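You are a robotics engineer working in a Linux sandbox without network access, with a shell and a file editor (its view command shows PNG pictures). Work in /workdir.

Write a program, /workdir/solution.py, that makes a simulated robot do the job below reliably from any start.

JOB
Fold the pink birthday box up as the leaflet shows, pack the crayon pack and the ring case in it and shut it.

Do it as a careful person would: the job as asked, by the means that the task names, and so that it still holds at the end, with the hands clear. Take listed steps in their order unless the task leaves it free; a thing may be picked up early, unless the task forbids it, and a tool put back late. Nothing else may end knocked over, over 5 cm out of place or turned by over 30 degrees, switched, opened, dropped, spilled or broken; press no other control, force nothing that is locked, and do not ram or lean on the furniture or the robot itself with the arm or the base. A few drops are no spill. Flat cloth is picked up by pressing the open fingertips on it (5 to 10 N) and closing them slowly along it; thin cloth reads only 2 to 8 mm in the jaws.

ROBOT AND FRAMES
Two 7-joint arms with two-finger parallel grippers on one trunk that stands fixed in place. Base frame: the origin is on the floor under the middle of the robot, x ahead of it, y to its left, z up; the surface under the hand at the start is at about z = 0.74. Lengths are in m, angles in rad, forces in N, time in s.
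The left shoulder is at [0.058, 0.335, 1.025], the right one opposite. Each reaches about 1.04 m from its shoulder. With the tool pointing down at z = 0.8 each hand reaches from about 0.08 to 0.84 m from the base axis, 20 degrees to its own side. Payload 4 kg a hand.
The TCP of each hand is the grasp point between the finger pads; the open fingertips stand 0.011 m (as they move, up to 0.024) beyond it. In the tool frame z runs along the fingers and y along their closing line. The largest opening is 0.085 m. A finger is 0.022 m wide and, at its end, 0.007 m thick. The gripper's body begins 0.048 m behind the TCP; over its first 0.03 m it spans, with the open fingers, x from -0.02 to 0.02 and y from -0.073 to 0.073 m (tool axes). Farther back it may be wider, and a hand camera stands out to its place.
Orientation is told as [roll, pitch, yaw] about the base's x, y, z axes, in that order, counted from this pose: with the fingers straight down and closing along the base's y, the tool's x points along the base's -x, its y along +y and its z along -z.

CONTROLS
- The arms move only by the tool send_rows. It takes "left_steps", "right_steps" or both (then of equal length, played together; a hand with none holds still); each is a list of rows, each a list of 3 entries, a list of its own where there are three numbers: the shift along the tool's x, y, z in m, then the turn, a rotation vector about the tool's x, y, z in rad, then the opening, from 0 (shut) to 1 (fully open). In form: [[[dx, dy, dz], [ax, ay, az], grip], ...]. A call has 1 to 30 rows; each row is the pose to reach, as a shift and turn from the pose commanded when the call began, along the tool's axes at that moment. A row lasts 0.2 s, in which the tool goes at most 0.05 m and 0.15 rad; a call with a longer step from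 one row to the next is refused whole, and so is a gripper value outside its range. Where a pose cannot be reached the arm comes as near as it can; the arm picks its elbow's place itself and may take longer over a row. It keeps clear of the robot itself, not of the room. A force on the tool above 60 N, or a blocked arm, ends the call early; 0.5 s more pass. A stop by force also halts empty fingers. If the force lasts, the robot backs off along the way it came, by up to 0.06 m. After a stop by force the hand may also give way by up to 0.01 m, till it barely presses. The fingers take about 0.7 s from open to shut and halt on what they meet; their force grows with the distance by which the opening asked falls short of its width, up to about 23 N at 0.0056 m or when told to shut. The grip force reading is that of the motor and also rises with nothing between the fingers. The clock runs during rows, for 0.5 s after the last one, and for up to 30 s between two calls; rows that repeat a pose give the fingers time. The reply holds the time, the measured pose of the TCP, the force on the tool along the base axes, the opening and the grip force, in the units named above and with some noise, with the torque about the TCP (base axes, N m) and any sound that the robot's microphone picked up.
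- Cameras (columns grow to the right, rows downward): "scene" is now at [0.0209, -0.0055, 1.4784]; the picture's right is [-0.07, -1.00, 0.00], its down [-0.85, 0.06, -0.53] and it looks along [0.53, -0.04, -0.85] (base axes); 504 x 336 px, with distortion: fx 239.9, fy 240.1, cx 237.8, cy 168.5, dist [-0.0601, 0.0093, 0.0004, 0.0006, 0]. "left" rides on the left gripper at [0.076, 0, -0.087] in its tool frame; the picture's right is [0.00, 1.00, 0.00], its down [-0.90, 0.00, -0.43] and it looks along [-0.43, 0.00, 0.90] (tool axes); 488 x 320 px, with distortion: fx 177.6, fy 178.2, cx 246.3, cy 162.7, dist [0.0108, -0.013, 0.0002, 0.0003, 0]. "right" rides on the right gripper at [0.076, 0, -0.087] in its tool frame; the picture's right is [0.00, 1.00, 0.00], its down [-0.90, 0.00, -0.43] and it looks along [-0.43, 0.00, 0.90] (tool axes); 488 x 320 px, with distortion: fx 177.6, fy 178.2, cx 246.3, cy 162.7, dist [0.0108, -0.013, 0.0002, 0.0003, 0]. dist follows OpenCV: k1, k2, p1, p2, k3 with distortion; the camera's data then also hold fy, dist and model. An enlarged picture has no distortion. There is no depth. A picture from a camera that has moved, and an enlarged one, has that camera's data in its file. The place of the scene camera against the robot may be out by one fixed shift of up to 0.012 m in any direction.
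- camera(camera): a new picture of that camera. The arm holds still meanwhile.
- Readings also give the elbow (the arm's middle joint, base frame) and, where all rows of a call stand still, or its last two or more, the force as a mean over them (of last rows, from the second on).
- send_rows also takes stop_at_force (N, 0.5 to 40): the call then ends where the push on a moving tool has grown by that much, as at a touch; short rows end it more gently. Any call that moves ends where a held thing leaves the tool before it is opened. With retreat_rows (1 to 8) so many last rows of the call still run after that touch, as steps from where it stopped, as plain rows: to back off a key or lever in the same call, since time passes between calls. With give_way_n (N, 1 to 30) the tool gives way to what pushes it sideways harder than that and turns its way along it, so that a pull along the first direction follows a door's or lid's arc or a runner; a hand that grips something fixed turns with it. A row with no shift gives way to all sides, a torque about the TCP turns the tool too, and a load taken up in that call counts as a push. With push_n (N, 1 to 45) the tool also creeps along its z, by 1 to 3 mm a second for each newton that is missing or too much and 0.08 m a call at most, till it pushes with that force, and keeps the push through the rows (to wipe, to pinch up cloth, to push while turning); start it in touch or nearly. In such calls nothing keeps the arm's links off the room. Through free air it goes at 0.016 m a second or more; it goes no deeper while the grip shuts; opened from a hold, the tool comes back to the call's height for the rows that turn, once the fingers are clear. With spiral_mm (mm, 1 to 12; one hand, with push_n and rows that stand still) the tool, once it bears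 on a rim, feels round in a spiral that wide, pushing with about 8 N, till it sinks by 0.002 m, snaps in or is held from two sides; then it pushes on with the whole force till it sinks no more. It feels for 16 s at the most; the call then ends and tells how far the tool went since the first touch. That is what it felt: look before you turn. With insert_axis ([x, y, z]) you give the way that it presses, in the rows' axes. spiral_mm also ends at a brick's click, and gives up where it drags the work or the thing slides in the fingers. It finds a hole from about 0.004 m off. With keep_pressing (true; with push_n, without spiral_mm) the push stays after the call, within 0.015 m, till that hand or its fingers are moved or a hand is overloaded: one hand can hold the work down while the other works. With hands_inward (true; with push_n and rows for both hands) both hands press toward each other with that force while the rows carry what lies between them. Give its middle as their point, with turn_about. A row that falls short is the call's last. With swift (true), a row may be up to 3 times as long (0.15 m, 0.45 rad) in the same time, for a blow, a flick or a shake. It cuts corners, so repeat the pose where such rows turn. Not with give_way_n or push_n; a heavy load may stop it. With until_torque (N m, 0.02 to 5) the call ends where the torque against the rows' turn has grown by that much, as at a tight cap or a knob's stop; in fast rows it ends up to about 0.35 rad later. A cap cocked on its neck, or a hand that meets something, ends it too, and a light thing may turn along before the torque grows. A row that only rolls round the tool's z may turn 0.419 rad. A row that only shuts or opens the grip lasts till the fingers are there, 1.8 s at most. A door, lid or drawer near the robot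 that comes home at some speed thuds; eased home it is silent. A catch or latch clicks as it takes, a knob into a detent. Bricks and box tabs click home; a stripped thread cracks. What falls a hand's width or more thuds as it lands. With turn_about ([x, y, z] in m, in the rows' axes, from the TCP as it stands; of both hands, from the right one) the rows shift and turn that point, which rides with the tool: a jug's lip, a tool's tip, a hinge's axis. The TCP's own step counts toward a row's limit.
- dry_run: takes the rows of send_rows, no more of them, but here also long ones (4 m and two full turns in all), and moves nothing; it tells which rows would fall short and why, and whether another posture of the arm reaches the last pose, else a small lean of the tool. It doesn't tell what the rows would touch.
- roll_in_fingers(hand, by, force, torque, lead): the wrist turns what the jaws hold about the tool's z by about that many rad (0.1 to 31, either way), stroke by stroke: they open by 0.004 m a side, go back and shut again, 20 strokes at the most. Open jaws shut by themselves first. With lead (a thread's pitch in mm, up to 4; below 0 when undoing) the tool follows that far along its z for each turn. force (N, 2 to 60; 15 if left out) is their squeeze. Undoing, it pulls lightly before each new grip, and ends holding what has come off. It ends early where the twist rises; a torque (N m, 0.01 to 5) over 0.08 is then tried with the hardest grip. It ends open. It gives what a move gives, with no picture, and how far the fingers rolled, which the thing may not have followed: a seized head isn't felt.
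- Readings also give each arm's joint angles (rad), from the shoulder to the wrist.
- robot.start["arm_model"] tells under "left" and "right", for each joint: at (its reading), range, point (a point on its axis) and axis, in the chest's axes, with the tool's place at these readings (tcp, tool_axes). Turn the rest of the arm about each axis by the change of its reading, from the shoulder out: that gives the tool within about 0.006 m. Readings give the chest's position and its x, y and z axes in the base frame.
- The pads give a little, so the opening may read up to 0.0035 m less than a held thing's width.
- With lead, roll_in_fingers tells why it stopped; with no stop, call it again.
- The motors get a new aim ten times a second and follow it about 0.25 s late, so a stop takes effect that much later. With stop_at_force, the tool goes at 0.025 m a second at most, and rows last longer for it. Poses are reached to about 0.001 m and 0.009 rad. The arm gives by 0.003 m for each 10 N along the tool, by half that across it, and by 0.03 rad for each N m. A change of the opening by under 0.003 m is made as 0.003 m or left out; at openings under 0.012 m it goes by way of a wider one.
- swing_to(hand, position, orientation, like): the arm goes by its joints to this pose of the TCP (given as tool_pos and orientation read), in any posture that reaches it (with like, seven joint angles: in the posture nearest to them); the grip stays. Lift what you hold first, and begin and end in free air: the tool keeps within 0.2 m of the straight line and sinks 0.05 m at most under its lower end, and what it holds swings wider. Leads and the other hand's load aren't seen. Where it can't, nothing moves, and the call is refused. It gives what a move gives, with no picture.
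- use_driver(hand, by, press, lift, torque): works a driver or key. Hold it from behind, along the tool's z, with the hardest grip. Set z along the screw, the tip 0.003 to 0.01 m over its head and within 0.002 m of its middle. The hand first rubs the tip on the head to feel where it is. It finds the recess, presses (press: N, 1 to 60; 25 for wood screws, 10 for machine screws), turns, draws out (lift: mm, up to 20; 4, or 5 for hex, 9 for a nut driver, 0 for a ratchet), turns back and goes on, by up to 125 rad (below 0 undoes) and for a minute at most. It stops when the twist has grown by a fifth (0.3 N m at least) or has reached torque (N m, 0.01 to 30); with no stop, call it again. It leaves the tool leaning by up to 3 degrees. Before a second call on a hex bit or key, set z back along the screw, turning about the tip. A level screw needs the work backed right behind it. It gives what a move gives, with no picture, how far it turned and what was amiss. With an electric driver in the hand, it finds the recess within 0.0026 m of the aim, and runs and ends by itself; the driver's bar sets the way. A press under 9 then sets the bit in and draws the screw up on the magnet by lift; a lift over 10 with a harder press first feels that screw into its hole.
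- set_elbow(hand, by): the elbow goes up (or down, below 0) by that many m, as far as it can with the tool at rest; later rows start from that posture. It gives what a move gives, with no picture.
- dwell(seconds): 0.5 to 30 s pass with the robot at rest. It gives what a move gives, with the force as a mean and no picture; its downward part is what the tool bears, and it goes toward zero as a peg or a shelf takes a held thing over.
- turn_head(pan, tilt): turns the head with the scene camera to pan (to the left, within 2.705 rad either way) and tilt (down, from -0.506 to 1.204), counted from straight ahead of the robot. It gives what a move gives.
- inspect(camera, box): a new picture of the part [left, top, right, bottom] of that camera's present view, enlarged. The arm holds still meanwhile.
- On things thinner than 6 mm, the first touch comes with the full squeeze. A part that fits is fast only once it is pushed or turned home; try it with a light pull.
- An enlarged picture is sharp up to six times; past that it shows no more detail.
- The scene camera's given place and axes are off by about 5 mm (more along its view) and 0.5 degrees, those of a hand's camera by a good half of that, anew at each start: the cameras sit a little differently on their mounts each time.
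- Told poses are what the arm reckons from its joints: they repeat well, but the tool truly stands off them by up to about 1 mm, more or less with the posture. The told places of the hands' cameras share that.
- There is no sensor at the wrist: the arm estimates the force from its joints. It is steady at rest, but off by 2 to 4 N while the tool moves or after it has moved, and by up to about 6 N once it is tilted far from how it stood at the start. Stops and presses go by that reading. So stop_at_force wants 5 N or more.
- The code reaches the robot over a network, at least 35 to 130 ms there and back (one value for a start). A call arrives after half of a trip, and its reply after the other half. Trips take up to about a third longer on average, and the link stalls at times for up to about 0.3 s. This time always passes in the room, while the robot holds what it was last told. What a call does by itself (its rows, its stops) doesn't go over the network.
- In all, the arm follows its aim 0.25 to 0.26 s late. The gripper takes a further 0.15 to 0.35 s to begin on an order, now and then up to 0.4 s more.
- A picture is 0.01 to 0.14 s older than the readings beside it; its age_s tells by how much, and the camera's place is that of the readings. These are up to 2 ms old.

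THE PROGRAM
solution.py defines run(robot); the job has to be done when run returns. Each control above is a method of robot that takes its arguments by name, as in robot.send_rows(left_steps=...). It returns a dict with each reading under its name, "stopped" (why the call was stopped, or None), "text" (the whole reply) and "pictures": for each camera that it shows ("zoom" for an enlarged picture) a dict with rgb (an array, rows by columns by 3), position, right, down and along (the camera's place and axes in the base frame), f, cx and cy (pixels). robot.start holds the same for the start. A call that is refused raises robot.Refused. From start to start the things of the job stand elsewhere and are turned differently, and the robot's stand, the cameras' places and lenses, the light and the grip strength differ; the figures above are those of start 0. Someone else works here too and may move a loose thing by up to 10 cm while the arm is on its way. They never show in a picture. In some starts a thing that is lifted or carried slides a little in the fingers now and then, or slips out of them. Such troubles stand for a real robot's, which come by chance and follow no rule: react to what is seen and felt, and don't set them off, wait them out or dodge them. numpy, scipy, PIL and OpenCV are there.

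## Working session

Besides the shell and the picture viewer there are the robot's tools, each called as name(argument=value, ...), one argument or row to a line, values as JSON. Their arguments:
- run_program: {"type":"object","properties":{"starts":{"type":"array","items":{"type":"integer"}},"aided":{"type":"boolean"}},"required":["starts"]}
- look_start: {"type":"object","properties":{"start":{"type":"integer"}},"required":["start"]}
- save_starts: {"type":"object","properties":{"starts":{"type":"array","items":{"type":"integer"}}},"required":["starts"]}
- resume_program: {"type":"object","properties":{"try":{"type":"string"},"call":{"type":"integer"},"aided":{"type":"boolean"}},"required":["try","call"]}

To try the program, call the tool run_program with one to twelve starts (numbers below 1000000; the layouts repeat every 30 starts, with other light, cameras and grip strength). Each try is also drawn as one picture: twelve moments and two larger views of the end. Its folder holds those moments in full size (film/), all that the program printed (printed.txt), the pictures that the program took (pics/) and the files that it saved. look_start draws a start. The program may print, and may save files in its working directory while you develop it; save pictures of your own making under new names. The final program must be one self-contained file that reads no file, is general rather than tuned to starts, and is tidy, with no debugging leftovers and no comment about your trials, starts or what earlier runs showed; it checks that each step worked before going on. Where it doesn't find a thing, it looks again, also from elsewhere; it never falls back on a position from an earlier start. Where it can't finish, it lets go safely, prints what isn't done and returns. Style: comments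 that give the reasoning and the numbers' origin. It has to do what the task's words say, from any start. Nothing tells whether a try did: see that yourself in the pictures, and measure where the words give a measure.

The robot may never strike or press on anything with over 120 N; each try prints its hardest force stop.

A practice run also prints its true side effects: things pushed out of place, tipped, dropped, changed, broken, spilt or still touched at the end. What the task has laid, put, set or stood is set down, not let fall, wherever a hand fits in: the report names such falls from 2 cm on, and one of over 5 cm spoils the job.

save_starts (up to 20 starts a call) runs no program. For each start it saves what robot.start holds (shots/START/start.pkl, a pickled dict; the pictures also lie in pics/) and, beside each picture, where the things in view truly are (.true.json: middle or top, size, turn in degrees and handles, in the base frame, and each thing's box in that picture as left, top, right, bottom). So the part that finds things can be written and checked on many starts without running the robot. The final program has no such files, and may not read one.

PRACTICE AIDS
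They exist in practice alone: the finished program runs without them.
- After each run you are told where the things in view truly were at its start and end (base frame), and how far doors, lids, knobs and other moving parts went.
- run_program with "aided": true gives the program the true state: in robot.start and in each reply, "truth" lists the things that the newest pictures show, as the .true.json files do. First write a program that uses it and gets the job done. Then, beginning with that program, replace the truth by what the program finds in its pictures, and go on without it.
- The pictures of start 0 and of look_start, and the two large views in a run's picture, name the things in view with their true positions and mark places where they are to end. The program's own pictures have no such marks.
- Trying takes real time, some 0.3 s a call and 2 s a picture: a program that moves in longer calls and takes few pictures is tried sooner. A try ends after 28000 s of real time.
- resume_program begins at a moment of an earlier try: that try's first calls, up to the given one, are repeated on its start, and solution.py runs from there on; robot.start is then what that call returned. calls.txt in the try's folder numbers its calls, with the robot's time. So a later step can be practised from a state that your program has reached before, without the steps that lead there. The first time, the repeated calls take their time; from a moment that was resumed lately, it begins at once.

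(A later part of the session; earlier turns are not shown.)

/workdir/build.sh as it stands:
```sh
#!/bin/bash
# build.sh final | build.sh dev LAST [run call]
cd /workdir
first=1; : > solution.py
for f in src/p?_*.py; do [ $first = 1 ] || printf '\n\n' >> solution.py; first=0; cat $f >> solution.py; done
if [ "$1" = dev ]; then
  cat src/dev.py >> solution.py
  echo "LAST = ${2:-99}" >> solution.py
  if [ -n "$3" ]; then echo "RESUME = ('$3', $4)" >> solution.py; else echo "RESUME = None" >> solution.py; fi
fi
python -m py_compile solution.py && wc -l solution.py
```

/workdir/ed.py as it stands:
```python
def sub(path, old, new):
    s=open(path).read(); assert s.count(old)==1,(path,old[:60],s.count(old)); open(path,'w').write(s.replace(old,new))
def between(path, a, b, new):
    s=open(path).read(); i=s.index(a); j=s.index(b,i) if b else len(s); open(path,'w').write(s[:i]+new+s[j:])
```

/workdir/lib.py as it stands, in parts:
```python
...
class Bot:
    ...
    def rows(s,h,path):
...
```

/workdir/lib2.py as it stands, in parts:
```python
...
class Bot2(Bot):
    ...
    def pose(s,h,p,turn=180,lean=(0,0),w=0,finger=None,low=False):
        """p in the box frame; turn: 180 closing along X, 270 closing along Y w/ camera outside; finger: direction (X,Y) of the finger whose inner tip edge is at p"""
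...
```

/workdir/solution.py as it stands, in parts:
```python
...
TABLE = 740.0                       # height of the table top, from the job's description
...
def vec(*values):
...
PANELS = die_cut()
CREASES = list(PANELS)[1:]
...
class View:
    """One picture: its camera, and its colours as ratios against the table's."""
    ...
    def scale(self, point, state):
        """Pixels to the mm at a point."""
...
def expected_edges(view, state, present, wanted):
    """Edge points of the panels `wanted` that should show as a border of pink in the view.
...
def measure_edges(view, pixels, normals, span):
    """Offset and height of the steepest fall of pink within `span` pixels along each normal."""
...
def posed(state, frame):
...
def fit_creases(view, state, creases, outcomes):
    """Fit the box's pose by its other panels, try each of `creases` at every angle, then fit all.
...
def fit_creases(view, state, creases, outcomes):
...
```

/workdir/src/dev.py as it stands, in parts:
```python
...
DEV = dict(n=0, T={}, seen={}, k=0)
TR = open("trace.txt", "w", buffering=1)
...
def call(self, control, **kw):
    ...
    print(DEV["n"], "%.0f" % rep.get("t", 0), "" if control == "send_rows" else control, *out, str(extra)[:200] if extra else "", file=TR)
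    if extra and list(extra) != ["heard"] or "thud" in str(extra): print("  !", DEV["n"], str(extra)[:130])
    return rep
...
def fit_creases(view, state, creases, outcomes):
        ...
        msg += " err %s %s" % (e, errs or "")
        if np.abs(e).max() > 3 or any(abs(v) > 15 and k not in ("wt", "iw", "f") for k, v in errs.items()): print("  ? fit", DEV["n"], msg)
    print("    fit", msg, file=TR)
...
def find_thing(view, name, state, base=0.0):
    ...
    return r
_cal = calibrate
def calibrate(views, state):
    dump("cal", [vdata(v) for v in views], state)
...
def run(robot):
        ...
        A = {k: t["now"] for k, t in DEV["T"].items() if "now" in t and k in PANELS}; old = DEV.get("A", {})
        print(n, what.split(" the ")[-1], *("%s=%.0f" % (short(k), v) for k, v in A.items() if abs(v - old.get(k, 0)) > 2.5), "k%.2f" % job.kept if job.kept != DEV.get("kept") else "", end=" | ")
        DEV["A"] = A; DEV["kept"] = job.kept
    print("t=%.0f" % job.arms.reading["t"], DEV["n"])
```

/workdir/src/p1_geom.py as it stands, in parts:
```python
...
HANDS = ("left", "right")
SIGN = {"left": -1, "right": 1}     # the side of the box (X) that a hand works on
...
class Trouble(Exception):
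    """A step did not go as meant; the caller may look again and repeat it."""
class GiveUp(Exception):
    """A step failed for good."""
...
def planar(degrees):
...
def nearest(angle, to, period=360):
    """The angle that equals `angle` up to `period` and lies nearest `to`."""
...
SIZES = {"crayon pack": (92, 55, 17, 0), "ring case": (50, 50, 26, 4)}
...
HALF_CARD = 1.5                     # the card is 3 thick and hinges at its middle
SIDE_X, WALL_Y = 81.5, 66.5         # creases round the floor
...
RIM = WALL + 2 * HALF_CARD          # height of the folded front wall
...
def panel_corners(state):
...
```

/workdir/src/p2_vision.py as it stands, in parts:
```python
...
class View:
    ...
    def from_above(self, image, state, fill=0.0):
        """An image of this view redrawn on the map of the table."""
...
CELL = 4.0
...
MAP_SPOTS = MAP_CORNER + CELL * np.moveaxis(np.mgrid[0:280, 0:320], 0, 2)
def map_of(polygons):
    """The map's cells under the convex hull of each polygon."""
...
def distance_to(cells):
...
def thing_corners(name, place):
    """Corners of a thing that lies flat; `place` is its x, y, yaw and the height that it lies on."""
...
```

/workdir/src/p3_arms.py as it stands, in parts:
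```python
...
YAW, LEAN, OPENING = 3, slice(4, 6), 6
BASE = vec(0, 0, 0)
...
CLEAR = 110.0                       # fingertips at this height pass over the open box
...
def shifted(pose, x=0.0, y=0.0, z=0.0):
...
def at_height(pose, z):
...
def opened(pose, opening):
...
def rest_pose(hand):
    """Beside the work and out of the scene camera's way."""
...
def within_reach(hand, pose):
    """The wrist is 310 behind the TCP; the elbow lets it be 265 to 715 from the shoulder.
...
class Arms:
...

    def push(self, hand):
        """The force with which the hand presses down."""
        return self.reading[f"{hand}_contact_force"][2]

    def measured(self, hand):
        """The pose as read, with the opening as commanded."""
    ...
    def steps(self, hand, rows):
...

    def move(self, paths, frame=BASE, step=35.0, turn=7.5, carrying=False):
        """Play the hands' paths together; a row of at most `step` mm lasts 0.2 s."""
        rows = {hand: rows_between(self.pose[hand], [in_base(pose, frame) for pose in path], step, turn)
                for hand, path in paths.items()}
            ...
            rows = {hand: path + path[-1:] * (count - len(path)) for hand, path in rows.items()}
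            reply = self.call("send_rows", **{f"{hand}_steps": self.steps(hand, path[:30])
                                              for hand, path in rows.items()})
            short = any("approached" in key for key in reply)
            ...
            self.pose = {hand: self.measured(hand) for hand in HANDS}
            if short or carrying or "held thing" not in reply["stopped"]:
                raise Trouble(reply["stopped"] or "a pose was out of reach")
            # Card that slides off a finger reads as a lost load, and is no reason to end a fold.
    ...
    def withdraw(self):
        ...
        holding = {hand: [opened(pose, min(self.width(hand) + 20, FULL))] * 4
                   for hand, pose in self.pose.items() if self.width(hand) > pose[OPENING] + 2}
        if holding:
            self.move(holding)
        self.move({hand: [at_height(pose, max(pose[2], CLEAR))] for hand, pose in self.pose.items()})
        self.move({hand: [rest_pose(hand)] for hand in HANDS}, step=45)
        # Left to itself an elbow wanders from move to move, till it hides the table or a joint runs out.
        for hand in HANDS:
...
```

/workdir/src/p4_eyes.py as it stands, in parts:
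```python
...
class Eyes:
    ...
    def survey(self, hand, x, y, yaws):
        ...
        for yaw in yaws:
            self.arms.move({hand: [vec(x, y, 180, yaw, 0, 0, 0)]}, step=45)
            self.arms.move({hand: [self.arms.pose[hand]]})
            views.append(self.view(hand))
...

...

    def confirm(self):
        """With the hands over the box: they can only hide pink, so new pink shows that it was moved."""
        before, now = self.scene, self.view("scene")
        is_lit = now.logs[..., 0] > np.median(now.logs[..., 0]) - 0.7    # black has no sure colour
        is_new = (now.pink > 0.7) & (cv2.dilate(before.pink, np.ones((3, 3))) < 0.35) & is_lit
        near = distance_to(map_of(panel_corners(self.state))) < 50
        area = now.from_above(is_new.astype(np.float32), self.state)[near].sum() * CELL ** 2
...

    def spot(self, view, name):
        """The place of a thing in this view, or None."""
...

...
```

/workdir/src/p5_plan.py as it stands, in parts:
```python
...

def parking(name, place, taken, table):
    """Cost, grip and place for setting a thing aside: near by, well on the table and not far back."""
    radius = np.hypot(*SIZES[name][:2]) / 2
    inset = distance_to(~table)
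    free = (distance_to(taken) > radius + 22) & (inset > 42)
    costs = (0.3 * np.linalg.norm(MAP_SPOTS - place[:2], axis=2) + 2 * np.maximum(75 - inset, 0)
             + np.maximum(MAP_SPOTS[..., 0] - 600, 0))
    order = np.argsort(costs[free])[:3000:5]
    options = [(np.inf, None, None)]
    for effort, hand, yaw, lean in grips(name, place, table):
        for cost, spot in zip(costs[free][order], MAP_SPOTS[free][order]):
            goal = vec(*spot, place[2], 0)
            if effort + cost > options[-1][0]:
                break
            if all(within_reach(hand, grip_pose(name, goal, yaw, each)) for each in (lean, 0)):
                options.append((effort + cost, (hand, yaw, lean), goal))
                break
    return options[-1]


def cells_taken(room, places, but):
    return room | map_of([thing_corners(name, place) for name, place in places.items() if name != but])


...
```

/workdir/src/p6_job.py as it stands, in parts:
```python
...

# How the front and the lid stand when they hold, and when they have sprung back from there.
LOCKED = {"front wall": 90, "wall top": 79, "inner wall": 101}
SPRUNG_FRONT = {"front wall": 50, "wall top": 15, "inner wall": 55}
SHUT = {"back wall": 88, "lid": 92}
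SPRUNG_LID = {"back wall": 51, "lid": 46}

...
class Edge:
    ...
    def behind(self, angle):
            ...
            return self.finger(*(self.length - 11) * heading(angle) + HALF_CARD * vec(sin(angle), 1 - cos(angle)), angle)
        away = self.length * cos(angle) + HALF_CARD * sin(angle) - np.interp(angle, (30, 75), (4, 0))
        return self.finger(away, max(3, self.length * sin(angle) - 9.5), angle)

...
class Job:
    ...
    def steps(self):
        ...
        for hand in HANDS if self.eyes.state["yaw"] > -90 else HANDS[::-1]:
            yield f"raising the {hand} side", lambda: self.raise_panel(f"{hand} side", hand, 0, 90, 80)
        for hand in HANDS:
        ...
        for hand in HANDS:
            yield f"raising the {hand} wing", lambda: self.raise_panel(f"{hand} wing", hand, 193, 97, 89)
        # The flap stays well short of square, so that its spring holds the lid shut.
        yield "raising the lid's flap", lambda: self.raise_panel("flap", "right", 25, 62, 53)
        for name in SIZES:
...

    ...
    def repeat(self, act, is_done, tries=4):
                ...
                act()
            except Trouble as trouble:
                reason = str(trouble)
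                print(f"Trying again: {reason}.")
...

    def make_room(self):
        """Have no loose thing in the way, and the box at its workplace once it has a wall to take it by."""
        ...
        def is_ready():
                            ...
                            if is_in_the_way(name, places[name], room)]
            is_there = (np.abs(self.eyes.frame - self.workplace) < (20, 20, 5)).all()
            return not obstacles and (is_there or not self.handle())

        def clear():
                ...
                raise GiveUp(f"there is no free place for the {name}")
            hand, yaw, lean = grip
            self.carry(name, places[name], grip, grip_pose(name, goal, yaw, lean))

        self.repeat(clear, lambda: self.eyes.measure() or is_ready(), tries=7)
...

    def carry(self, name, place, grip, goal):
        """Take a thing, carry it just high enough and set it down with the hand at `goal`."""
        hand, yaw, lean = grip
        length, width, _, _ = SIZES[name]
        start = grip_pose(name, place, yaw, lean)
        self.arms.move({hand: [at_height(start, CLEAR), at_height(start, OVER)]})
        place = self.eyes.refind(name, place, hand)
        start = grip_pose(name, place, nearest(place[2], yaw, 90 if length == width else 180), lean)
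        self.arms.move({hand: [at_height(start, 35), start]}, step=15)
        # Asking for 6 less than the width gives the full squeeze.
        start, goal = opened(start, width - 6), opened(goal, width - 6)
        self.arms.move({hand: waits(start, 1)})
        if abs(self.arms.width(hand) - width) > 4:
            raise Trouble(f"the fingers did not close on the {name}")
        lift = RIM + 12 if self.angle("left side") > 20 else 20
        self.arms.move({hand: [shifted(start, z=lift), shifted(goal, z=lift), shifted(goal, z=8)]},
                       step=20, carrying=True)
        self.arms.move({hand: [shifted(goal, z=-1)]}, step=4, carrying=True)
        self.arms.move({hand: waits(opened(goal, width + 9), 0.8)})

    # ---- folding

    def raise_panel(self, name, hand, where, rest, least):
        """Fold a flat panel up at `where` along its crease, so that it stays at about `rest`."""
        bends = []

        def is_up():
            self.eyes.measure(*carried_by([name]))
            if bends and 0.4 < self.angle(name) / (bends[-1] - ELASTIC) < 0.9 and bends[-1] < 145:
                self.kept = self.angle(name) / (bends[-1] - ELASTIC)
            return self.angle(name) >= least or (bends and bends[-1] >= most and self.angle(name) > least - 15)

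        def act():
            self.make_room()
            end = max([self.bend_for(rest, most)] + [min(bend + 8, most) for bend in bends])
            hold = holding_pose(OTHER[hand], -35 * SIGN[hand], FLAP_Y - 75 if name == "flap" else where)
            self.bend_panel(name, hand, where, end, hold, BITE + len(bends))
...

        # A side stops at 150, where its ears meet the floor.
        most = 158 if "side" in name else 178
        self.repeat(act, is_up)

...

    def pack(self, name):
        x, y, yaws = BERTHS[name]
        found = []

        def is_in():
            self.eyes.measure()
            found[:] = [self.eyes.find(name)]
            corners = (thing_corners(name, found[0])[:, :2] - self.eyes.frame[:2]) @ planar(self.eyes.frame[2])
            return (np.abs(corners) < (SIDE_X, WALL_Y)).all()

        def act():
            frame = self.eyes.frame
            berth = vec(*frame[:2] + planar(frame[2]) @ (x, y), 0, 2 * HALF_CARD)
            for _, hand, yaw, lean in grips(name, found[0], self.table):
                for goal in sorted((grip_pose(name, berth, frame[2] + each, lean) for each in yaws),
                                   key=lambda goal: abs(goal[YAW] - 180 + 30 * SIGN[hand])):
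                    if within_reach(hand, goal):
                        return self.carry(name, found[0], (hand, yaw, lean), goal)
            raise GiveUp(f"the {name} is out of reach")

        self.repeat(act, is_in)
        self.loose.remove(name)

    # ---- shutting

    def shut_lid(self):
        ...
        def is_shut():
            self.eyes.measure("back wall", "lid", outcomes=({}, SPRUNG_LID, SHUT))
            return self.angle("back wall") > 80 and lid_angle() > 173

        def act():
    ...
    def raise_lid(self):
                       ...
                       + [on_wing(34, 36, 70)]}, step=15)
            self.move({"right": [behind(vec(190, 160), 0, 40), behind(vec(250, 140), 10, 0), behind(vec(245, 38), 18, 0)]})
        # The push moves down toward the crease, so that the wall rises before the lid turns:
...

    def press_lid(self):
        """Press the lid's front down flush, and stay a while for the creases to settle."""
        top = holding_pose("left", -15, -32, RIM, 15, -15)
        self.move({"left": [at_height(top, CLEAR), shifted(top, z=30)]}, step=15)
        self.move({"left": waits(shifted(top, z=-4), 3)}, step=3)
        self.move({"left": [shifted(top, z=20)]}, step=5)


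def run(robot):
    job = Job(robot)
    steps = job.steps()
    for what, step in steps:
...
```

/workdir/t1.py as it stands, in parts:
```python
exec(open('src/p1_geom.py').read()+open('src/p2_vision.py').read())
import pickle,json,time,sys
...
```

resume_program(
  try="051_start3",
  call=379,
  aided=true,
)

```text
start 3: the program ran to its end; ended at 828 s after 32 calls; force stops 0; side effects: none; picture: runs/053_start3/film.png
truly, at the start (base frame, m): pink birthday box middle [0.486, -0.108, 0.741], turned -126.0 degrees; crayon pack middle [0.583, -0.314, 0.751], turned -54.0 degrees; pink birthday box inside top [0.488, -0.109, 0.743], turned -126.0 degrees; ring case middle [0.697, 0.009, 0.753], turned 78.0 degrees; pink birthday box left front ear middle [0.474, 0.033, 0.741], turned to 0.0 degrees (shut 90.0, open 0.0); pink birthday box right lid wing middle [0.578, -0.292, 0.741], turned to -0.0 degrees (shut 90.0, open 0.0); pink birthday box left side middle [0.549, -0.021, 0.741], turned to -0.0 degrees (shut 90.0, open 0.0); pink birthday box right back ear middle [0.498, -0.248, 0.742], turned to 0.0 degrees (shut 90.0, open 0.0); pink birthday box left back ear middle [0.623, -0.075, 0.741], turned to 0.0 degrees (shut 90.0, open 0.0); pink birthday box front wall middle [0.412, -0.054, 0.741], turned to 0.0 degrees (shut 90.0, open 0.0); pink birthday box wall top middle [0.388, -0.037, 0.741], turned to 0.0 degrees (shut 90.0, open 0.0); pink birthday box lid flap middle [0.699, -0.261, 0.741], turned to 0.0 degrees (shut 90.0, open 0.0); pink birthday box inner wall middle [0.365, -0.02, 0.741], turned to 0.0 degrees (shut 90.0, open 0.0); pink birthday box lid middle [0.632, -0.212, 0.741], turned to 0.0 degrees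 (shut 90.0, open 0.0); pink birthday box back wall middle [0.561, -0.162, 0.741], turned to -0.0 degrees (shut 90.0, open 0.0); pink birthday box left lid wing middle [0.69, -0.136, 0.741], turned to 0.0 degrees (shut 90.0, open 0.0)
truly, at the end (base frame, m): pink birthday box middle [0.411, -0.016, 0.741], turned -120.0 degrees; pink birthday box wall top middle [0.356, 0.016, 0.793], turned to 78.7 degrees (shut 90.0, open 0.0); pink birthday box lid middle [0.418, -0.019, 0.789], turned to 95.3 degrees (shut 90.0, open 0.0); pink birthday box inner wall middle [0.36, 0.014, 0.769], turned to 100.4 degrees (shut 90.0, open 0.0); pink birthday box lid flap middle [0.364, 0.011, 0.765], turned to 84.4 degrees (shut 90.0, open 0.0); pink birthday box left front ear middle [0.382, 0.061, 0.767], turned to 89.6 degrees (shut 90.0, open 0.0); pink birthday box front wall middle [0.353, 0.017, 0.767], turned to 89.6 degrees (shut 90.0, open 0.0); pink birthday box left lid wing middle [0.453, 0.046, 0.77], turned to 98.2 degrees (shut 90.0, open 0.0); pink birthday box left side middle [0.452, 0.055, 0.767], turned to 89.8 degrees (shut 90.0, open 0.0); pink birthday box back wall middle [0.47, -0.049, 0.767], turned to 87.7 degrees (shut 90.0, open 0.0); pink birthday box right lid wing middle [0.378, -0.085, 0.77], turned to 90.9 degrees (shut 90.0, open 0.0); pink birthday box right side middle [0.371, -0.087, 0.767], turned to 89.8 degrees (shut 90.0, open 0.0); pink birthday box right back ear middle [0.441, -0.093, 0.767], turned to 89.5 degrees (shut 90.0, open 0.0)
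truly, parts that move: pink birthday box left front ear turns from 90 (shut) to 0 (open) degrees: 0 at the start, 0 to 89.6 on the way, 89.6 at the end; pink birthday box right lid wing turns from 90 (shut) to 0 (open) degrees: -0 at the start, -0 to 90.9 on the way, 90.9 at the end; pink birthday box left side turns from 90 (shut) to 0 (open) degrees: -0 at the start, -0 to 89.8 on the way, 89.8 at the end; pink birthday box right back ear turns from 90 (shut) to 0 (open) degrees: 0 at the start, 0 to 89.5 on the way, 89.5 at the end; pink birthday box left back ear turns from 90 (shut) to 0 (open) degrees: 0 at the start, 0 to 0 on the way, 0 at the end; pink birthday box front wall turns from 90 (shut) to 0 (open) degrees: 0 at the start, 0 to 89.6 on the way, 89.6 at the end; pink birthday box wall top turns from 90 (shut) to 0 (open) degrees: 0 at the start, 0 to 78.8 on the way, 78.7 at the end; pink birthday box lid flap turns from 90 (shut) to 0 (open) degrees: 0 at the start, 0 to 89.1 on the way, 84.4 at the end
start Fl-2 bw=87.4 l=90.3
20s Fl-2 bw=87.4 l=90.3
pressed -4 3 Fl0 bw=87.7 l=93.7
 up Fl-1 bw=87.6 l=93.7
 15s Fl-1 bw=87.6 l=93.7
pressed -9 3 Fl4 bw=87.7 l=95.4
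 up Fl-1 bw=87.7 l=95.3
 15s Fl-1 bw=87.7 l=95.3
pressed -9 25 Fl5 bw=87.7 l=95.4
 up Fl-2 bw=87.7 l=95.3
 15s Fl-2 bw=87.7 l=95.3
pressed -14 5 Fl16 bw=87.7 l=95.4
 up Fl0 bw=87.7 l=95.3
 15s Fl0 bw=87.7 l=95.3
```

```bash
cd /workdir; ./build.sh final; cat > t7.py <<'E'
import sys,pickle,glob,time
from solution import *
np.set_printoptions(precision=1,suppress=True,linewidth=200)
def short(k): return "".join(w[0] for w in k.split())
def load(f):
    (v,state,creases,outcomes),T,n=pickle.load(open(f,'rb'))
    b=T['box']; return View(v['picture'],v['camera'],v['tint']),state,creases,outcomes,T,vec(b['centre'][0]*1000,b['centre'][1]*1000,b['yaw'])
def overlay(view,state,path,z=2):
    im=cv2.resize(view.rgb[...,::-1].astype(np.uint8),None,fx=z,fy=z,interpolation=cv2.INTER_CUBIC)
    _,px,n=expected_edges(view,state,PANELS,PANELS)
    off,h=measure_edges(view,px,n,6*view.scale(vec(state['x'],state['y'],TABLE),state))
    for p,nn,o,hh in zip(px,n,off,h):
        cv2.circle(im,tuple(np.round((p+.5)*z-.5).astype(int)),1,(255,0,0),-1)
        if hh>.2: cv2.circle(im,tuple(np.round((p+o*nn+.5)*z-.5).astype(int)),1,(0,255,0),-1)
    return im
if __name__=="__main__":
  for f in sorted(sum([glob.glob(a) for a in sys.argv[1:]],[])):
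    view,state,creases,outcomes,T,tf=load(f)
    if not creases: continue
    t=time.time(); r,sh=fit_creases(view,state,creases,outcomes)
    print(f[5:],'%.2f'%sh,vec(r['x'],r['y'],r['yaw'])-tf,*['%s %.0f/%.0f'%(short(k),r[k],T[k]['now']) for k in CREASES if k in T and (k in creases or abs(r[k]-T[k]['now'])>5)],'%.1fs'%(time.time()-t))
E
cat > t8.py <<'E'
from t7 import *
ims=[]
for f in ("runs/051_start14/fit_304.pkl","runs/051_start14/fit_348.pkl"):
    view,state,creases,outcomes,T,tf=load(f)
    s=posed({**state,**{k:T[k]['now'] for k in CREASES if k in T}},tf)
    if '348' in f: s.update({'flap':87,'right wing':90})
    print({k:round(v,1) for k,v in s.items() if isinstance(k,tuple) and k[0]=='scene'}, view.rgb.shape, view.scale(vec(430,0,740),s))
    ims.append(overlay(view,s,None,1.5))
h=max(i.shape[0] for i in ims)
cv2.imwrite('v/a.png',np.hstack([np.pad(i,((0,h-i.shape[0]),(0,0),(0,0))) for i in ims]))
E
python t8.py
```

```text
1538 solution.py
{('scene', 0): np.float64(-4.9), ('scene', 1): np.float64(-9.7), ('scene', 2): np.float64(5.7), ('scene', 3): np.float64(0.9), ('scene', 4): np.float64(0.1), ('scene', 5): np.float64(0.1)} (332, 504, 3) 0.9062263380569754
{('scene', 0): np.float64(-4.9), ('scene', 1): np.float64(-9.7), ('scene', 2): np.float64(5.7), ('scene', 3): np.float64(0.9), ('scene', 4): np.float64(0.1), ('scene', 5): np.float64(0.1)} (332, 504, 3) 0.903839647674945
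```

View /workdir/v/a.png

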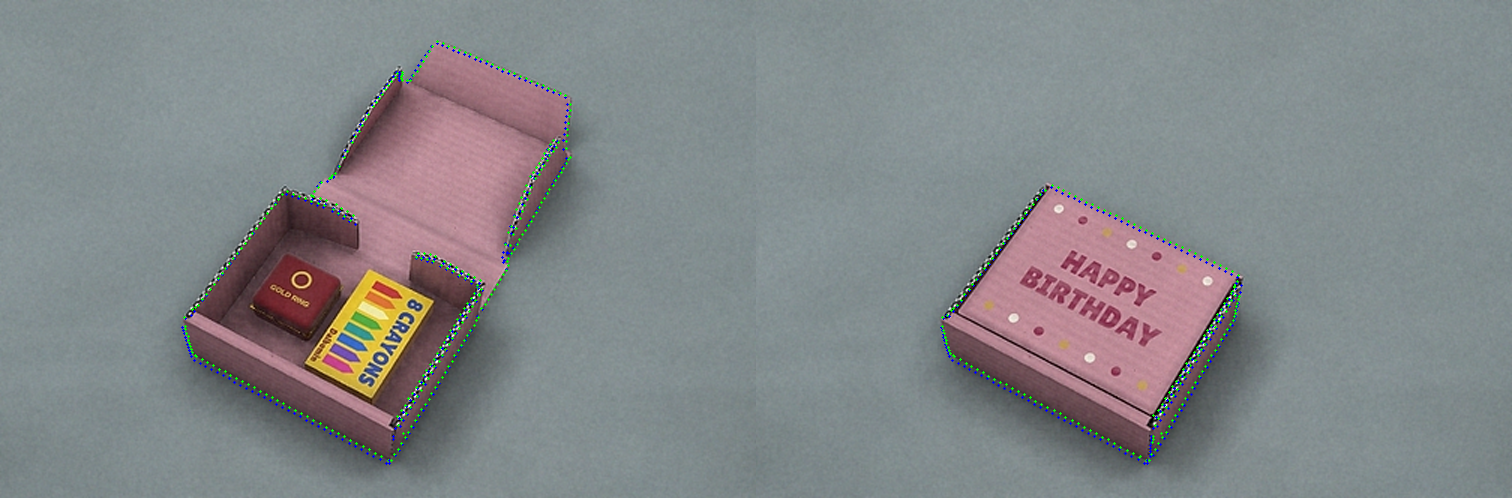

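```bash
cd /workdir; cat > t9.py <<'E'
from t7 import *
ims=[]
for r in sys.argv[1:]:
    s=pickle.load(open(f"runs/{r}/state.pkl","rb")); n=sorted(s)[1]; _,_,d,e=s[n]; state=e['state']
    f=sorted(glob.glob(f"runs/{r}/thingr_*.pkl"))[0]; (v,_,_),T,_=pickle.load(open(f,'rb')); view=View(v['picture'],v['camera'],v['tint'])
    im=view.from_above(view.rgb.astype(np.float32),state)[...,::-1].astype(np.uint8); im=cv2.resize(im,None,fx=2,fy=2)
    room=room_needed(state,d['workplace'])
    for m,c in ((d['table'],(0,255,0)),(room,(255,0,0))):
        cs=cv2.findContours(m.astype(np.uint8),cv2.RETR_LIST,cv2.CHAIN_APPROX_NONE)[0]; cv2.drawContours(im,[c_*2 for c_ in cs],-1,c,1)
    places={k:find_thing(view,k,state)[0] for k in SIZES}
    for k in places: print(r,d['workplace'],k,places[k],is_in_the_way(k,places[k],room),parking(k,places[k],cells_taken(room,places,k),d['table']))
    ims.append(im[::-1,::-1])
cv2.imwrite('v/a.png',np.hstack(ims))
E
python t9.py 047_start10 051_start10
```

```text
047_start10 [ 400.   10. -118.] crayon pack [ 594.2 -237.1  119.     0. ] True (np.float64(73.04828508019764), ('right', np.float64(119.0213833390751), 0), array([ 584., -328.,  119.,    0.]))
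047_start10 [ 400.   10. -118.] ring case [822.5 161.   54.8   0. ] False (np.float64(136.64483179099238), ('left', np.float64(144.7788770928858), 24), array([604. , 284. ,  54.8,   0. ]))
051_start10 [ 400.   10. -118.] crayon pack [ 594.  -237.7  119.2    0. ] True (inf, None, None)
051_start10 [ 400.   10. -118.] ring case [821.9 160.2  51.    0. ] False (np.float64(137.0598903603901), ('left', np.float64(141.0155307691946), 24), array([604., 284.,  51.,   0.]))
```

View /workdir/v/a.png

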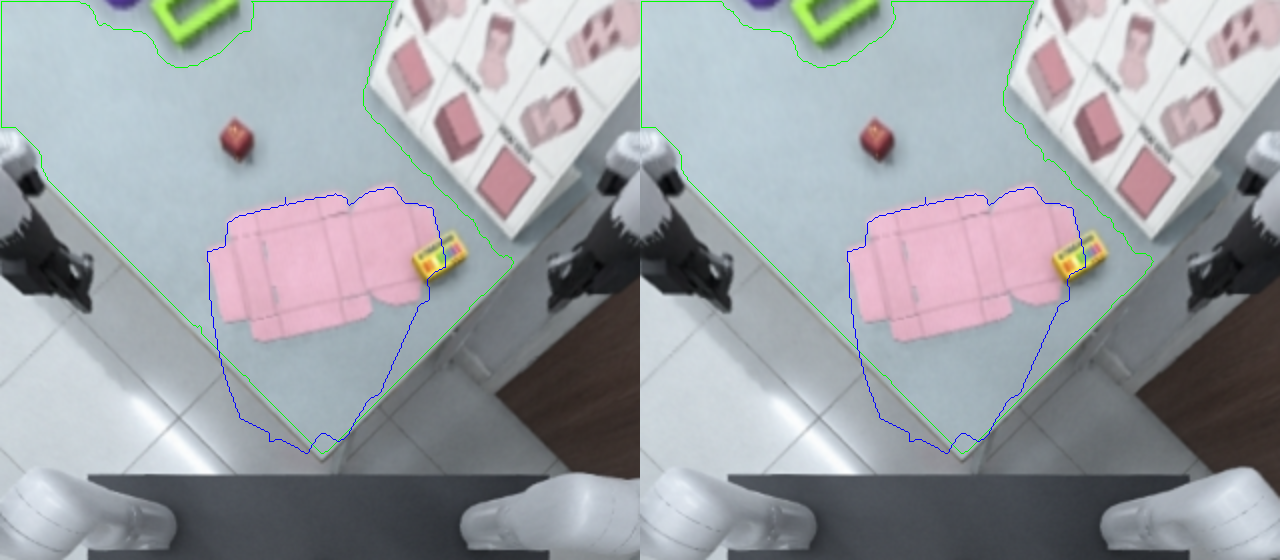

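```bash
cd /workdir; python - <<'E'
from ed import *
p="src/p5_plan.py"
between(p,"def parking(","def cells_taken(",'''def parking(name, place, taken, table):
    """Cost, grip and the hand's goal for setting a thing aside: near by, well on the table, not far back."""
    options = [(np.inf, None, None)]
    choices = grips(name, place, table)
    for turn in (0, 30, -30, 60, -60, 90, -90):
        footprint = map_of([thing_corners(name, vec(*MAP_SPOTS[15, 15], place[2] + turn, 0))])[:31, :31]
        gap, inset = (cv2.erode(distance_to(cells), footprint.astype(np.uint8)) for cells in (taken, ~table))
        free = (gap > 22) & (inset > 8)
        costs = (0.3 * np.linalg.norm(MAP_SPOTS - place[:2], axis=2) + 2 * np.maximum(40 - inset, 0)
                 + np.maximum(MAP_SPOTS[..., 0] - 600, 0) + 0.3 * abs(turn))[free]
        order = np.argsort(costs)[:3000:5]
        for effort, hand, yaw, lean in choices:
            for cost, spot in zip(effort + costs[order], MAP_SPOTS[free][order]):
                if cost > options[-1][0]:
                    break
                goal, upright = (grip_pose(name, vec(*spot, 0, 0), yaw + turn, each) for each in (lean, 0))
                if within_reach(hand, goal) and within_reach(hand, upright):
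                    options.append((cost, (hand, yaw, lean), goal))
                    break
    return options[-1]


''')
p="src/p3_arms.py"
sub(p,'''    def move(self, paths, frame=BASE, step=35.0, turn=7.5, carrying=False):
        """Play the hands' paths together; a row of at most `step` mm lasts 0.2 s."""
''','''    def move(self, paths, frame=BASE, step=35.0, turn=7.5, carrying=False, exact=True, **options):
        """Play the hands' paths together; a row of at most `step` mm lasts 0.2 s.

        Unless `exact`, the move just ends where it is stopped or runs out of reach.
        """
''')
sub(p,'''            reply = self.call("send_rows", **{f"{hand}_steps": self.steps(hand, path[:30])
                                              for hand, path in rows.items()})''','''            reply = self.call("send_rows", **options,
                              **{f"{hand}_steps": self.steps(hand, path[:30]) for hand, path in rows.items()})''')
sub(p,'''            if short or carrying or "held thing" not in reply["stopped"]:
''','''            is_lost = "held thing" in (reply["stopped"] or "")
            if not exact and not is_lost:
                return
            if carrying or not is_lost:
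''')
sub(p,'''        self.move({hand: [at_height(pose, max(pose[2], CLEAR))] for hand, pose in self.pose.items()})
        self.move({hand: [rest_pose(hand)] for hand in HANDS}, step=45)
''','''        self.move({hand: [at_height(pose, max(pose[2], CLEAR))] for hand, pose in self.pose.items()}, exact=False)
        if min(pose[2] for pose in self.pose.values()) < CLEAR - 30:
            raise GiveUp("a hand cannot rise")
        self.move({hand: [rest_pose(hand)] for hand in HANDS}, step=45, exact=False)
''')
sub(p,'''    def push(self, hand):
        """The force with which the hand presses down."""
        return self.reading[f"{hand}_contact_force"][2]

''','''    def is_holding(self, hand):
        return self.width(hand) > self.pose[hand][OPENING] + 2

''')
sub(p,'if self.width(hand) > pose[OPENING] + 2}','if self.is_holding(hand)}')
p="src/p4_eyes.py"
sub(p,'''            self.arms.move({hand: [vec(x, y, 180, yaw, 0, 0, 0)]}, step=45)
            self.arms.move({hand: [self.arms.pose[hand]]})''','''            self.arms.move({hand: [vec(x, y, 180, yaw, 0, 0, 0)]}, step=45, exact=False)
            self.arms.call("dwell", seconds=0.5)    # a picture is a little older than its camera's place''')
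between(p,"    def confirm(self):","    def spot(",'''    def confirm(self):
        """With the hands over the box: they can only hide pink, so new pink shows that it was moved."""
        if new_pink(self.scene, self.view("scene"), self.state) > 300:
            raise Trouble("the box is not where it was")

''')
p="src/p2_vision.py"
sub(p,'''def calibrate(views, state):''','''def new_pink(before, now, state):
    """The area (mm2) near the box that is pink in a view and was not in an earlier one."""
    is_lit = now.logs[..., 0] > np.median(now.logs[..., 0]) - 0.7    # black has no sure colour
    is_new = (now.pink > 0.7) & (cv2.dilate(before.pink, np.ones((3, 3))) < 0.35) & is_lit
    near = distance_to(map_of(panel_corners(state))) < 50
    return now.from_above(is_new.astype(np.float32), state)[near].sum() * CELL ** 2


def calibrate(views, state):''')
p="src/dev.py"
sub(p,'''_cal = calibrate''','''Arms.push = lambda self, hand: self.reading[hand + "_contact_force"][2]
_np = new_pink
def new_pink(*a):
    r = _np(*a)
    if r > 50: print("new pink", round(r), file=TR)
    return r
_cal = calibrate''')
p="src/p6_job.py"
sub(p,'np.interp(angle, (30, 75), (4, 0))','np.interp(angle, (25, 75), (7, 0))')
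sub(p,'''SHUT = {"back wall": 88, "lid": 92}
SPRUNG_LID = {"back wall": 51, "lid": 46}''','''SHUT = {"back wall": 88, "lid": 92, "flap": 88, "right wing": 91}
SPRUNG_LID = {"back wall": 51, "lid": 46, "flap": 55}''')
sub(p,'''self.raise_panel(f"{hand} side", hand, 0, 90, 80)''','''self.raise_panel(f"{hand} side", hand, 0, *SIDE_BEND)''')
sub(p,'''self.raise_panel(f"{hand} wing", hand, 193, 97, 89)''','''self.raise_panel(f"{hand} wing", hand, 193, *WING_BEND)''')
sub(p,'''        # The flap stays well short of square, so that its spring holds the lid shut.
        yield "raising the lid's flap", lambda: self.raise_panel("flap", "right", 25, 62, 53)''','''        yield "raising the lid's flap", lambda: self.raise_panel("flap", "right", 25, *FLAP_BEND)''')
sub(p,'''# How the front and the lid stand''','''# The angle at which a raised panel is to stay, the least that will do, and the most that it is bent.
SIDE_BEND = (90, 80, 158)   # stops at 150, where the ears meet the floor
WING_BEND = (97, 89, 178)   # leaning in, the wings find their way between the sides
FLAP_BEND = (56, 45, 104)   # well short of square, so that its spring holds the lid shut

# How the front and the lid stand''')
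sub(p,"def raise_panel(self, name, hand, where, rest, least):","def raise_panel(self, name, hand, where, rest, least, most):")
sub(p,'''        # A side stops at 150, where its ears meet the floor.
        most = 158 if "side" in name else 178
''','')
sub(p,'''            hand, yaw, lean = grip
            self.carry(name, places[name], grip, grip_pose(name, goal, yaw, lean))
''','''            self.carry(name, places[name], grip, goal)
''')
between(p,"    def carry(self","    # ---- folding",'''    def carry(self, name, place, grip, goal):
        """Take a thing, carry it just high enough and set it down with the hand at `goal`."""
        hand, yaw, lean = grip
        length, width, _, _ = SIZES[name]
        start = grip_pose(name, place, yaw, lean)
        self.arms.move({hand: [at_height(start, CLEAR), at_height(start, OVER)]})
        place = self.eyes.refind(name, place, hand)
        start = grip_pose(name, place, nearest(place[2], yaw, 90 if length == width else 180), lean)
        self.lower(hand, start)
        # Asking for 6 less than the width gives the full squeeze.
        start, goal = opened(start, width - 6), opened(goal, width - 6)
        self.arms.move({hand: waits(start, 1)})
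        if abs(self.arms.width(hand) - width) > 4:
            raise Trouble(f"the fingers did not close on the {name}")
        height = start[2] + (RIM + 12 if max(self.angle(f"{side} side") for side in HANDS) > 20 else 20)
        try:
            self.arms.move({hand: [at_height(start, height), at_height(goal, height)]}, step=20, carrying=True)
            if not self.arms.is_holding(hand):
                raise Trouble(f"the {name} slipped out of the fingers")
            self.eyes.confirm()
            self.lower(hand, shifted(goal, z=-1))
        except Trouble:
            if self.arms.is_holding(hand):
                self.arms.move({hand: [at_height(self.arms.pose[hand], height), at_height(start, height)]}, step=20)
                self.lower(hand, shifted(start, z=-1))
            raise
        self.arms.move({hand: waits(opened(self.arms.pose[hand], width + 9), 0.8)})

    def lower(self, hand, pose):
        """Straight down, ending at a touch; a thing that has slid in the fingers touches a little early."""
        self.arms.move({hand: [at_height(pose, self.arms.pose[hand][2])]}, step=15, carrying=True)
        self.arms.move({hand: [pose]}, step=5, carrying=True, exact=False, stop_at_force=12)
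        if self.arms.pose[hand][2] > pose[2] + 12:
            raise Trouble("something was in the hand's way")

''')
between(p,"    def pack(self, name):","    # ---- shutting",'''    def pack(self, name):
        x, y, yaws = BERTHS[name]

        def is_in():
            self.eyes.measure()
            corners = thing_corners(name, self.eyes.find(name))[:, :2] - self.eyes.frame[:2]
            return (np.abs(corners @ planar(self.eyes.frame[2])) < (SIDE_X, WALL_Y)).all()

        def act():
            if not self.is_at_workplace():
                self.make_room()
            place, frame = self.eyes.find(name), self.eyes.frame
            berth = vec(*frame[:2] + planar(frame[2]) @ (x, y), 0, 2 * HALF_CARD)
            for _, hand, yaw, lean in grips(name, place, self.table):
                for goal in sorted((grip_pose(name, berth, frame[2] + each, lean) for each in yaws),
                                   key=lambda goal: abs(goal[YAW] - 180 + 30 * SIGN[hand])):
                    if within_reach(hand, goal):
                        return self.carry(name, place, (hand, yaw, lean), goal)
            raise GiveUp(f"the {name} is out of reach")

        self.repeat(act, is_in, tries=6)
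        self.loose.remove(name)

''')
sub(p,'''            is_there = (np.abs(self.eyes.frame - self.workplace) < (20, 20, 5)).all()
            return not obstacles and (is_there or not self.handle())''','''            return not obstacles and (self.is_at_workplace() or not self.handle())''')
sub(p,'''    def make_room(self):''','''    def is_at_workplace(self):
        return (np.abs(self.eyes.frame - self.workplace) < (20, 20, 5)).all()

    def make_room(self):''')
between(p,"    def press_lid(self):","def run(robot):",'''    def press_lid(self):
        """Press the lid's front down flush; friction on the flap keeps it where it is left."""
        top = holding_pose("left", -15, -32, RIM - 2.5, 15, -15)
        self.move({"left": [at_height(top, CLEAR), shifted(top, z=30)]}, step=15)
        self.move({"left": [top]}, step=3)
        # The back wall settles outward when the right hand lets go, so the left one stays till then.
        self.arms.move({"right": [shifted(self.arms.pose["right"], z=30)]}, step=3)
        self.move({"left": waits(top, 2) + [shifted(top, z=20)]}, step=5)


''')
sub(p,"behind(vec(250, 140), 10, 0), behind(vec(245, 38), 18, 0)","behind(vec(254, 140), 10, 0), behind(vec(249, 38), 18, 0)")
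sub(p,'''            except Trouble as trouble:
                print(f"The hands could not''','''            except (GiveUp, Trouble) as trouble:
                print(f"The hands could not''')
E
./build.sh final; time python t9.py 047_start10 051_start10 051_start3 051_start2; cat > t8.py <<'E'
from t7 import *
for f in sorted(glob.glob("runs/051_start*/fit_3*.pkl")+glob.glob("runs/046_start21/fit_[23]*.pkl")):
    try: view,state,creases,outcomes,T,tf=load(f)
    except ValueError: continue
    if 'lid' not in creases: continue
    r,sh=fit_creases(view,state,creases,({},SPRUNG_LID,SHUT))
    print(f[5:],'%.2f'%sh,vec(r['x'],r['y'],r['yaw'])-tf,*['%s %.0f/%.0f'%(short(k),r[k],T[k]['now']) for k in creases],round(r['flap']))
E
python t8.py
```

```text
1569 solution.py
047_start10 [ 400.   10. -118.] crayon pack [ 594.2 -237.1  119.     0. ] True (np.float64(68.94410836876781), ('right', np.float64(119.0213833390751), 0), array([ 576. , -308. ,    5.7,  149. ,   -0. ,    0. ,   82. ]))
047_start10 [ 400.   10. -118.] ring case [822.5 161.   54.8   0. ] False (np.float64(133.1192376551469), ('left', np.float64(144.7788770928858), 24), array([600. , 280. ,   8.7, 144.8, -19.6,  13.8,  82. ]))
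051_start10 [ 400.   10. -118.] crayon pack [ 594.  -237.7  119.2    0. ] True (np.float64(72.47009853750454), ('right', np.float64(119.23277514612396), 0), array([ 564. , -300. ,    5.7,  149.2,   -0. ,    0. ,   82. ]))
051_start10 [ 400.   10. -118.] ring case [821.9 160.2  51.    0. ] False (np.float64(133.5280603532239), ('left', np.float64(141.0155307691946), 24), array([600. , 280. ,   8.7, 141. , -18.7,  15.1,  82. ]))
051_start3 [ 400.  -15. -118.] crayon pack [ 582.3 -313.1  119.8    0. ] True (np.float64(63.769276618259525), ('right', np.float64(119.76091635511847), 0), array([ 472. , -324. ,    5.7,  149.8,   -0. ,    0. ,   82. ]))
051_start3 [ 400.  -15. -118.] ring case [700.4   8.7 162.4   0. ] False (np.float64(79.28276442372109), ('left', np.float64(162.43828232735234), 12), array([600. ,  96. ,   8.7, 162.4, -11.4,   3.6,  82. ]))
051_start2 [ 420.  -15. -118.] crayon pack [ 379.  -143.1    5.6    0. ] True (np.float64(73.17116400475815), ('right', np.float64(185.62388797245748), 0), array([ 560. , -320. ,    5.7,  155.6,   -0. ,    0. ,   82. ]))
051_start2 [ 420.  -15. -118.] ring case [746.8 145.8 143.9   0. ] False (np.float64(70.42392009631439), ('left', np.float64(143.87945644064166), 12), array([600. , 204. ,   8.7, 143.9,  -9.7,   7.1,  82. ]))
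051_start14/fit_302.pkl 0.95 [ 2.8 -0.9 -0.4] bw -0/-0 l 0/0 61
051_start14/fit_330.pkl 0.88 [ 3.  -0.2 -0.2] bw 89/89 l 84/92 61
051_start14/fit_339.pkl 0.81 [ 3.  -0.1 -0.3] bw 89/89 l 83/93 61
051_start14/fit_348.pkl 0.88 [ 2.9 -0.1 -0.2] bw 89/89 l 84/93 61
051_start2/fit_341.pkl 0.94 [ 1.9 -0.5  0.4] bw -0/0 l 0/0 64
051_start2/fit_369.pkl 0.85 [ 2.1 -0.3  0.6] bw 91/90 l 83/92 64
051_start3/fit_351.pkl 0.94 [ 3.1  0.5 -0.4] bw -0/0 l 0/-0 68
051_start3/fit_379.pkl 0.83 [ 3.3  0.6 -1.3] bw 88/87 l 81/90 88
real	0m1.349s
user	0m1.387s
sys	0m0.069s
```

```bash
cd /workdir; python - <<'E'
from ed import *
p="src/p6_job.py"
sub(p,'''            self.eyes.confirm()
            self.lower(hand, shifted(goal, z=-1))''','''            self.lower(hand, shifted(goal, z=-1))''')
sub(p,'''            return self.angle("back wall") > 80 and lid_angle() > 173
''','''            # The walls hide a shut lid's outline, and it reads up to 10 degrees short.
            return self.angle("back wall") > 80 and lid_angle() > 166
''')
p="src/dev.py"
sub(p,'''        if np.abs(e).max() > 3 or any(abs(v) > 15 and k not in ("wt", "iw", "f") for k, v in errs.items()): print("  ? fit", DEV["n"], msg)''','''        if np.abs(e).max() > 4.2 or any(abs(v) > 18 and k not in ("wt", "iw", "f") for k, v in errs.items()): print("  ? fit", DEV["n"], msg)''')
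sub(p,'''        print(n, what.split(" the ")[-1], *("%s=%.0f" % (short(k), v) for k, v in A.items() if abs(v - old.get(k, 0)) > 2.5), "k%.2f" % job.kept if job.kept != DEV.get("kept") else "", end=" | ")''','''        print(n, *("%s%.0f" % (short(k), v) for k, v in A.items() if abs(v - old.get(k, 0)) > 6 and v > 0), end="|")''')
sub(p,'''    print("t=%.0f" % job.arms.reading["t"], DEV["n"])''','''    print("k%.2f" % job.kept)''')
sub(p,'''    if extra and list(extra) != ["heard"] or "thud" in str(extra): print("  !", DEV["n"], str(extra)[:130])''','''    if extra and list(extra) != ["heard"] or "thud" in str(extra): print("  !", DEV["n"], re.sub("[{}']|stopped|the commanded pose is now the measured one|, approached as far as the arm can", "", str(extra))[:110])''')
E
./build.sh dev 13
```

```text
1666 solution.py
```

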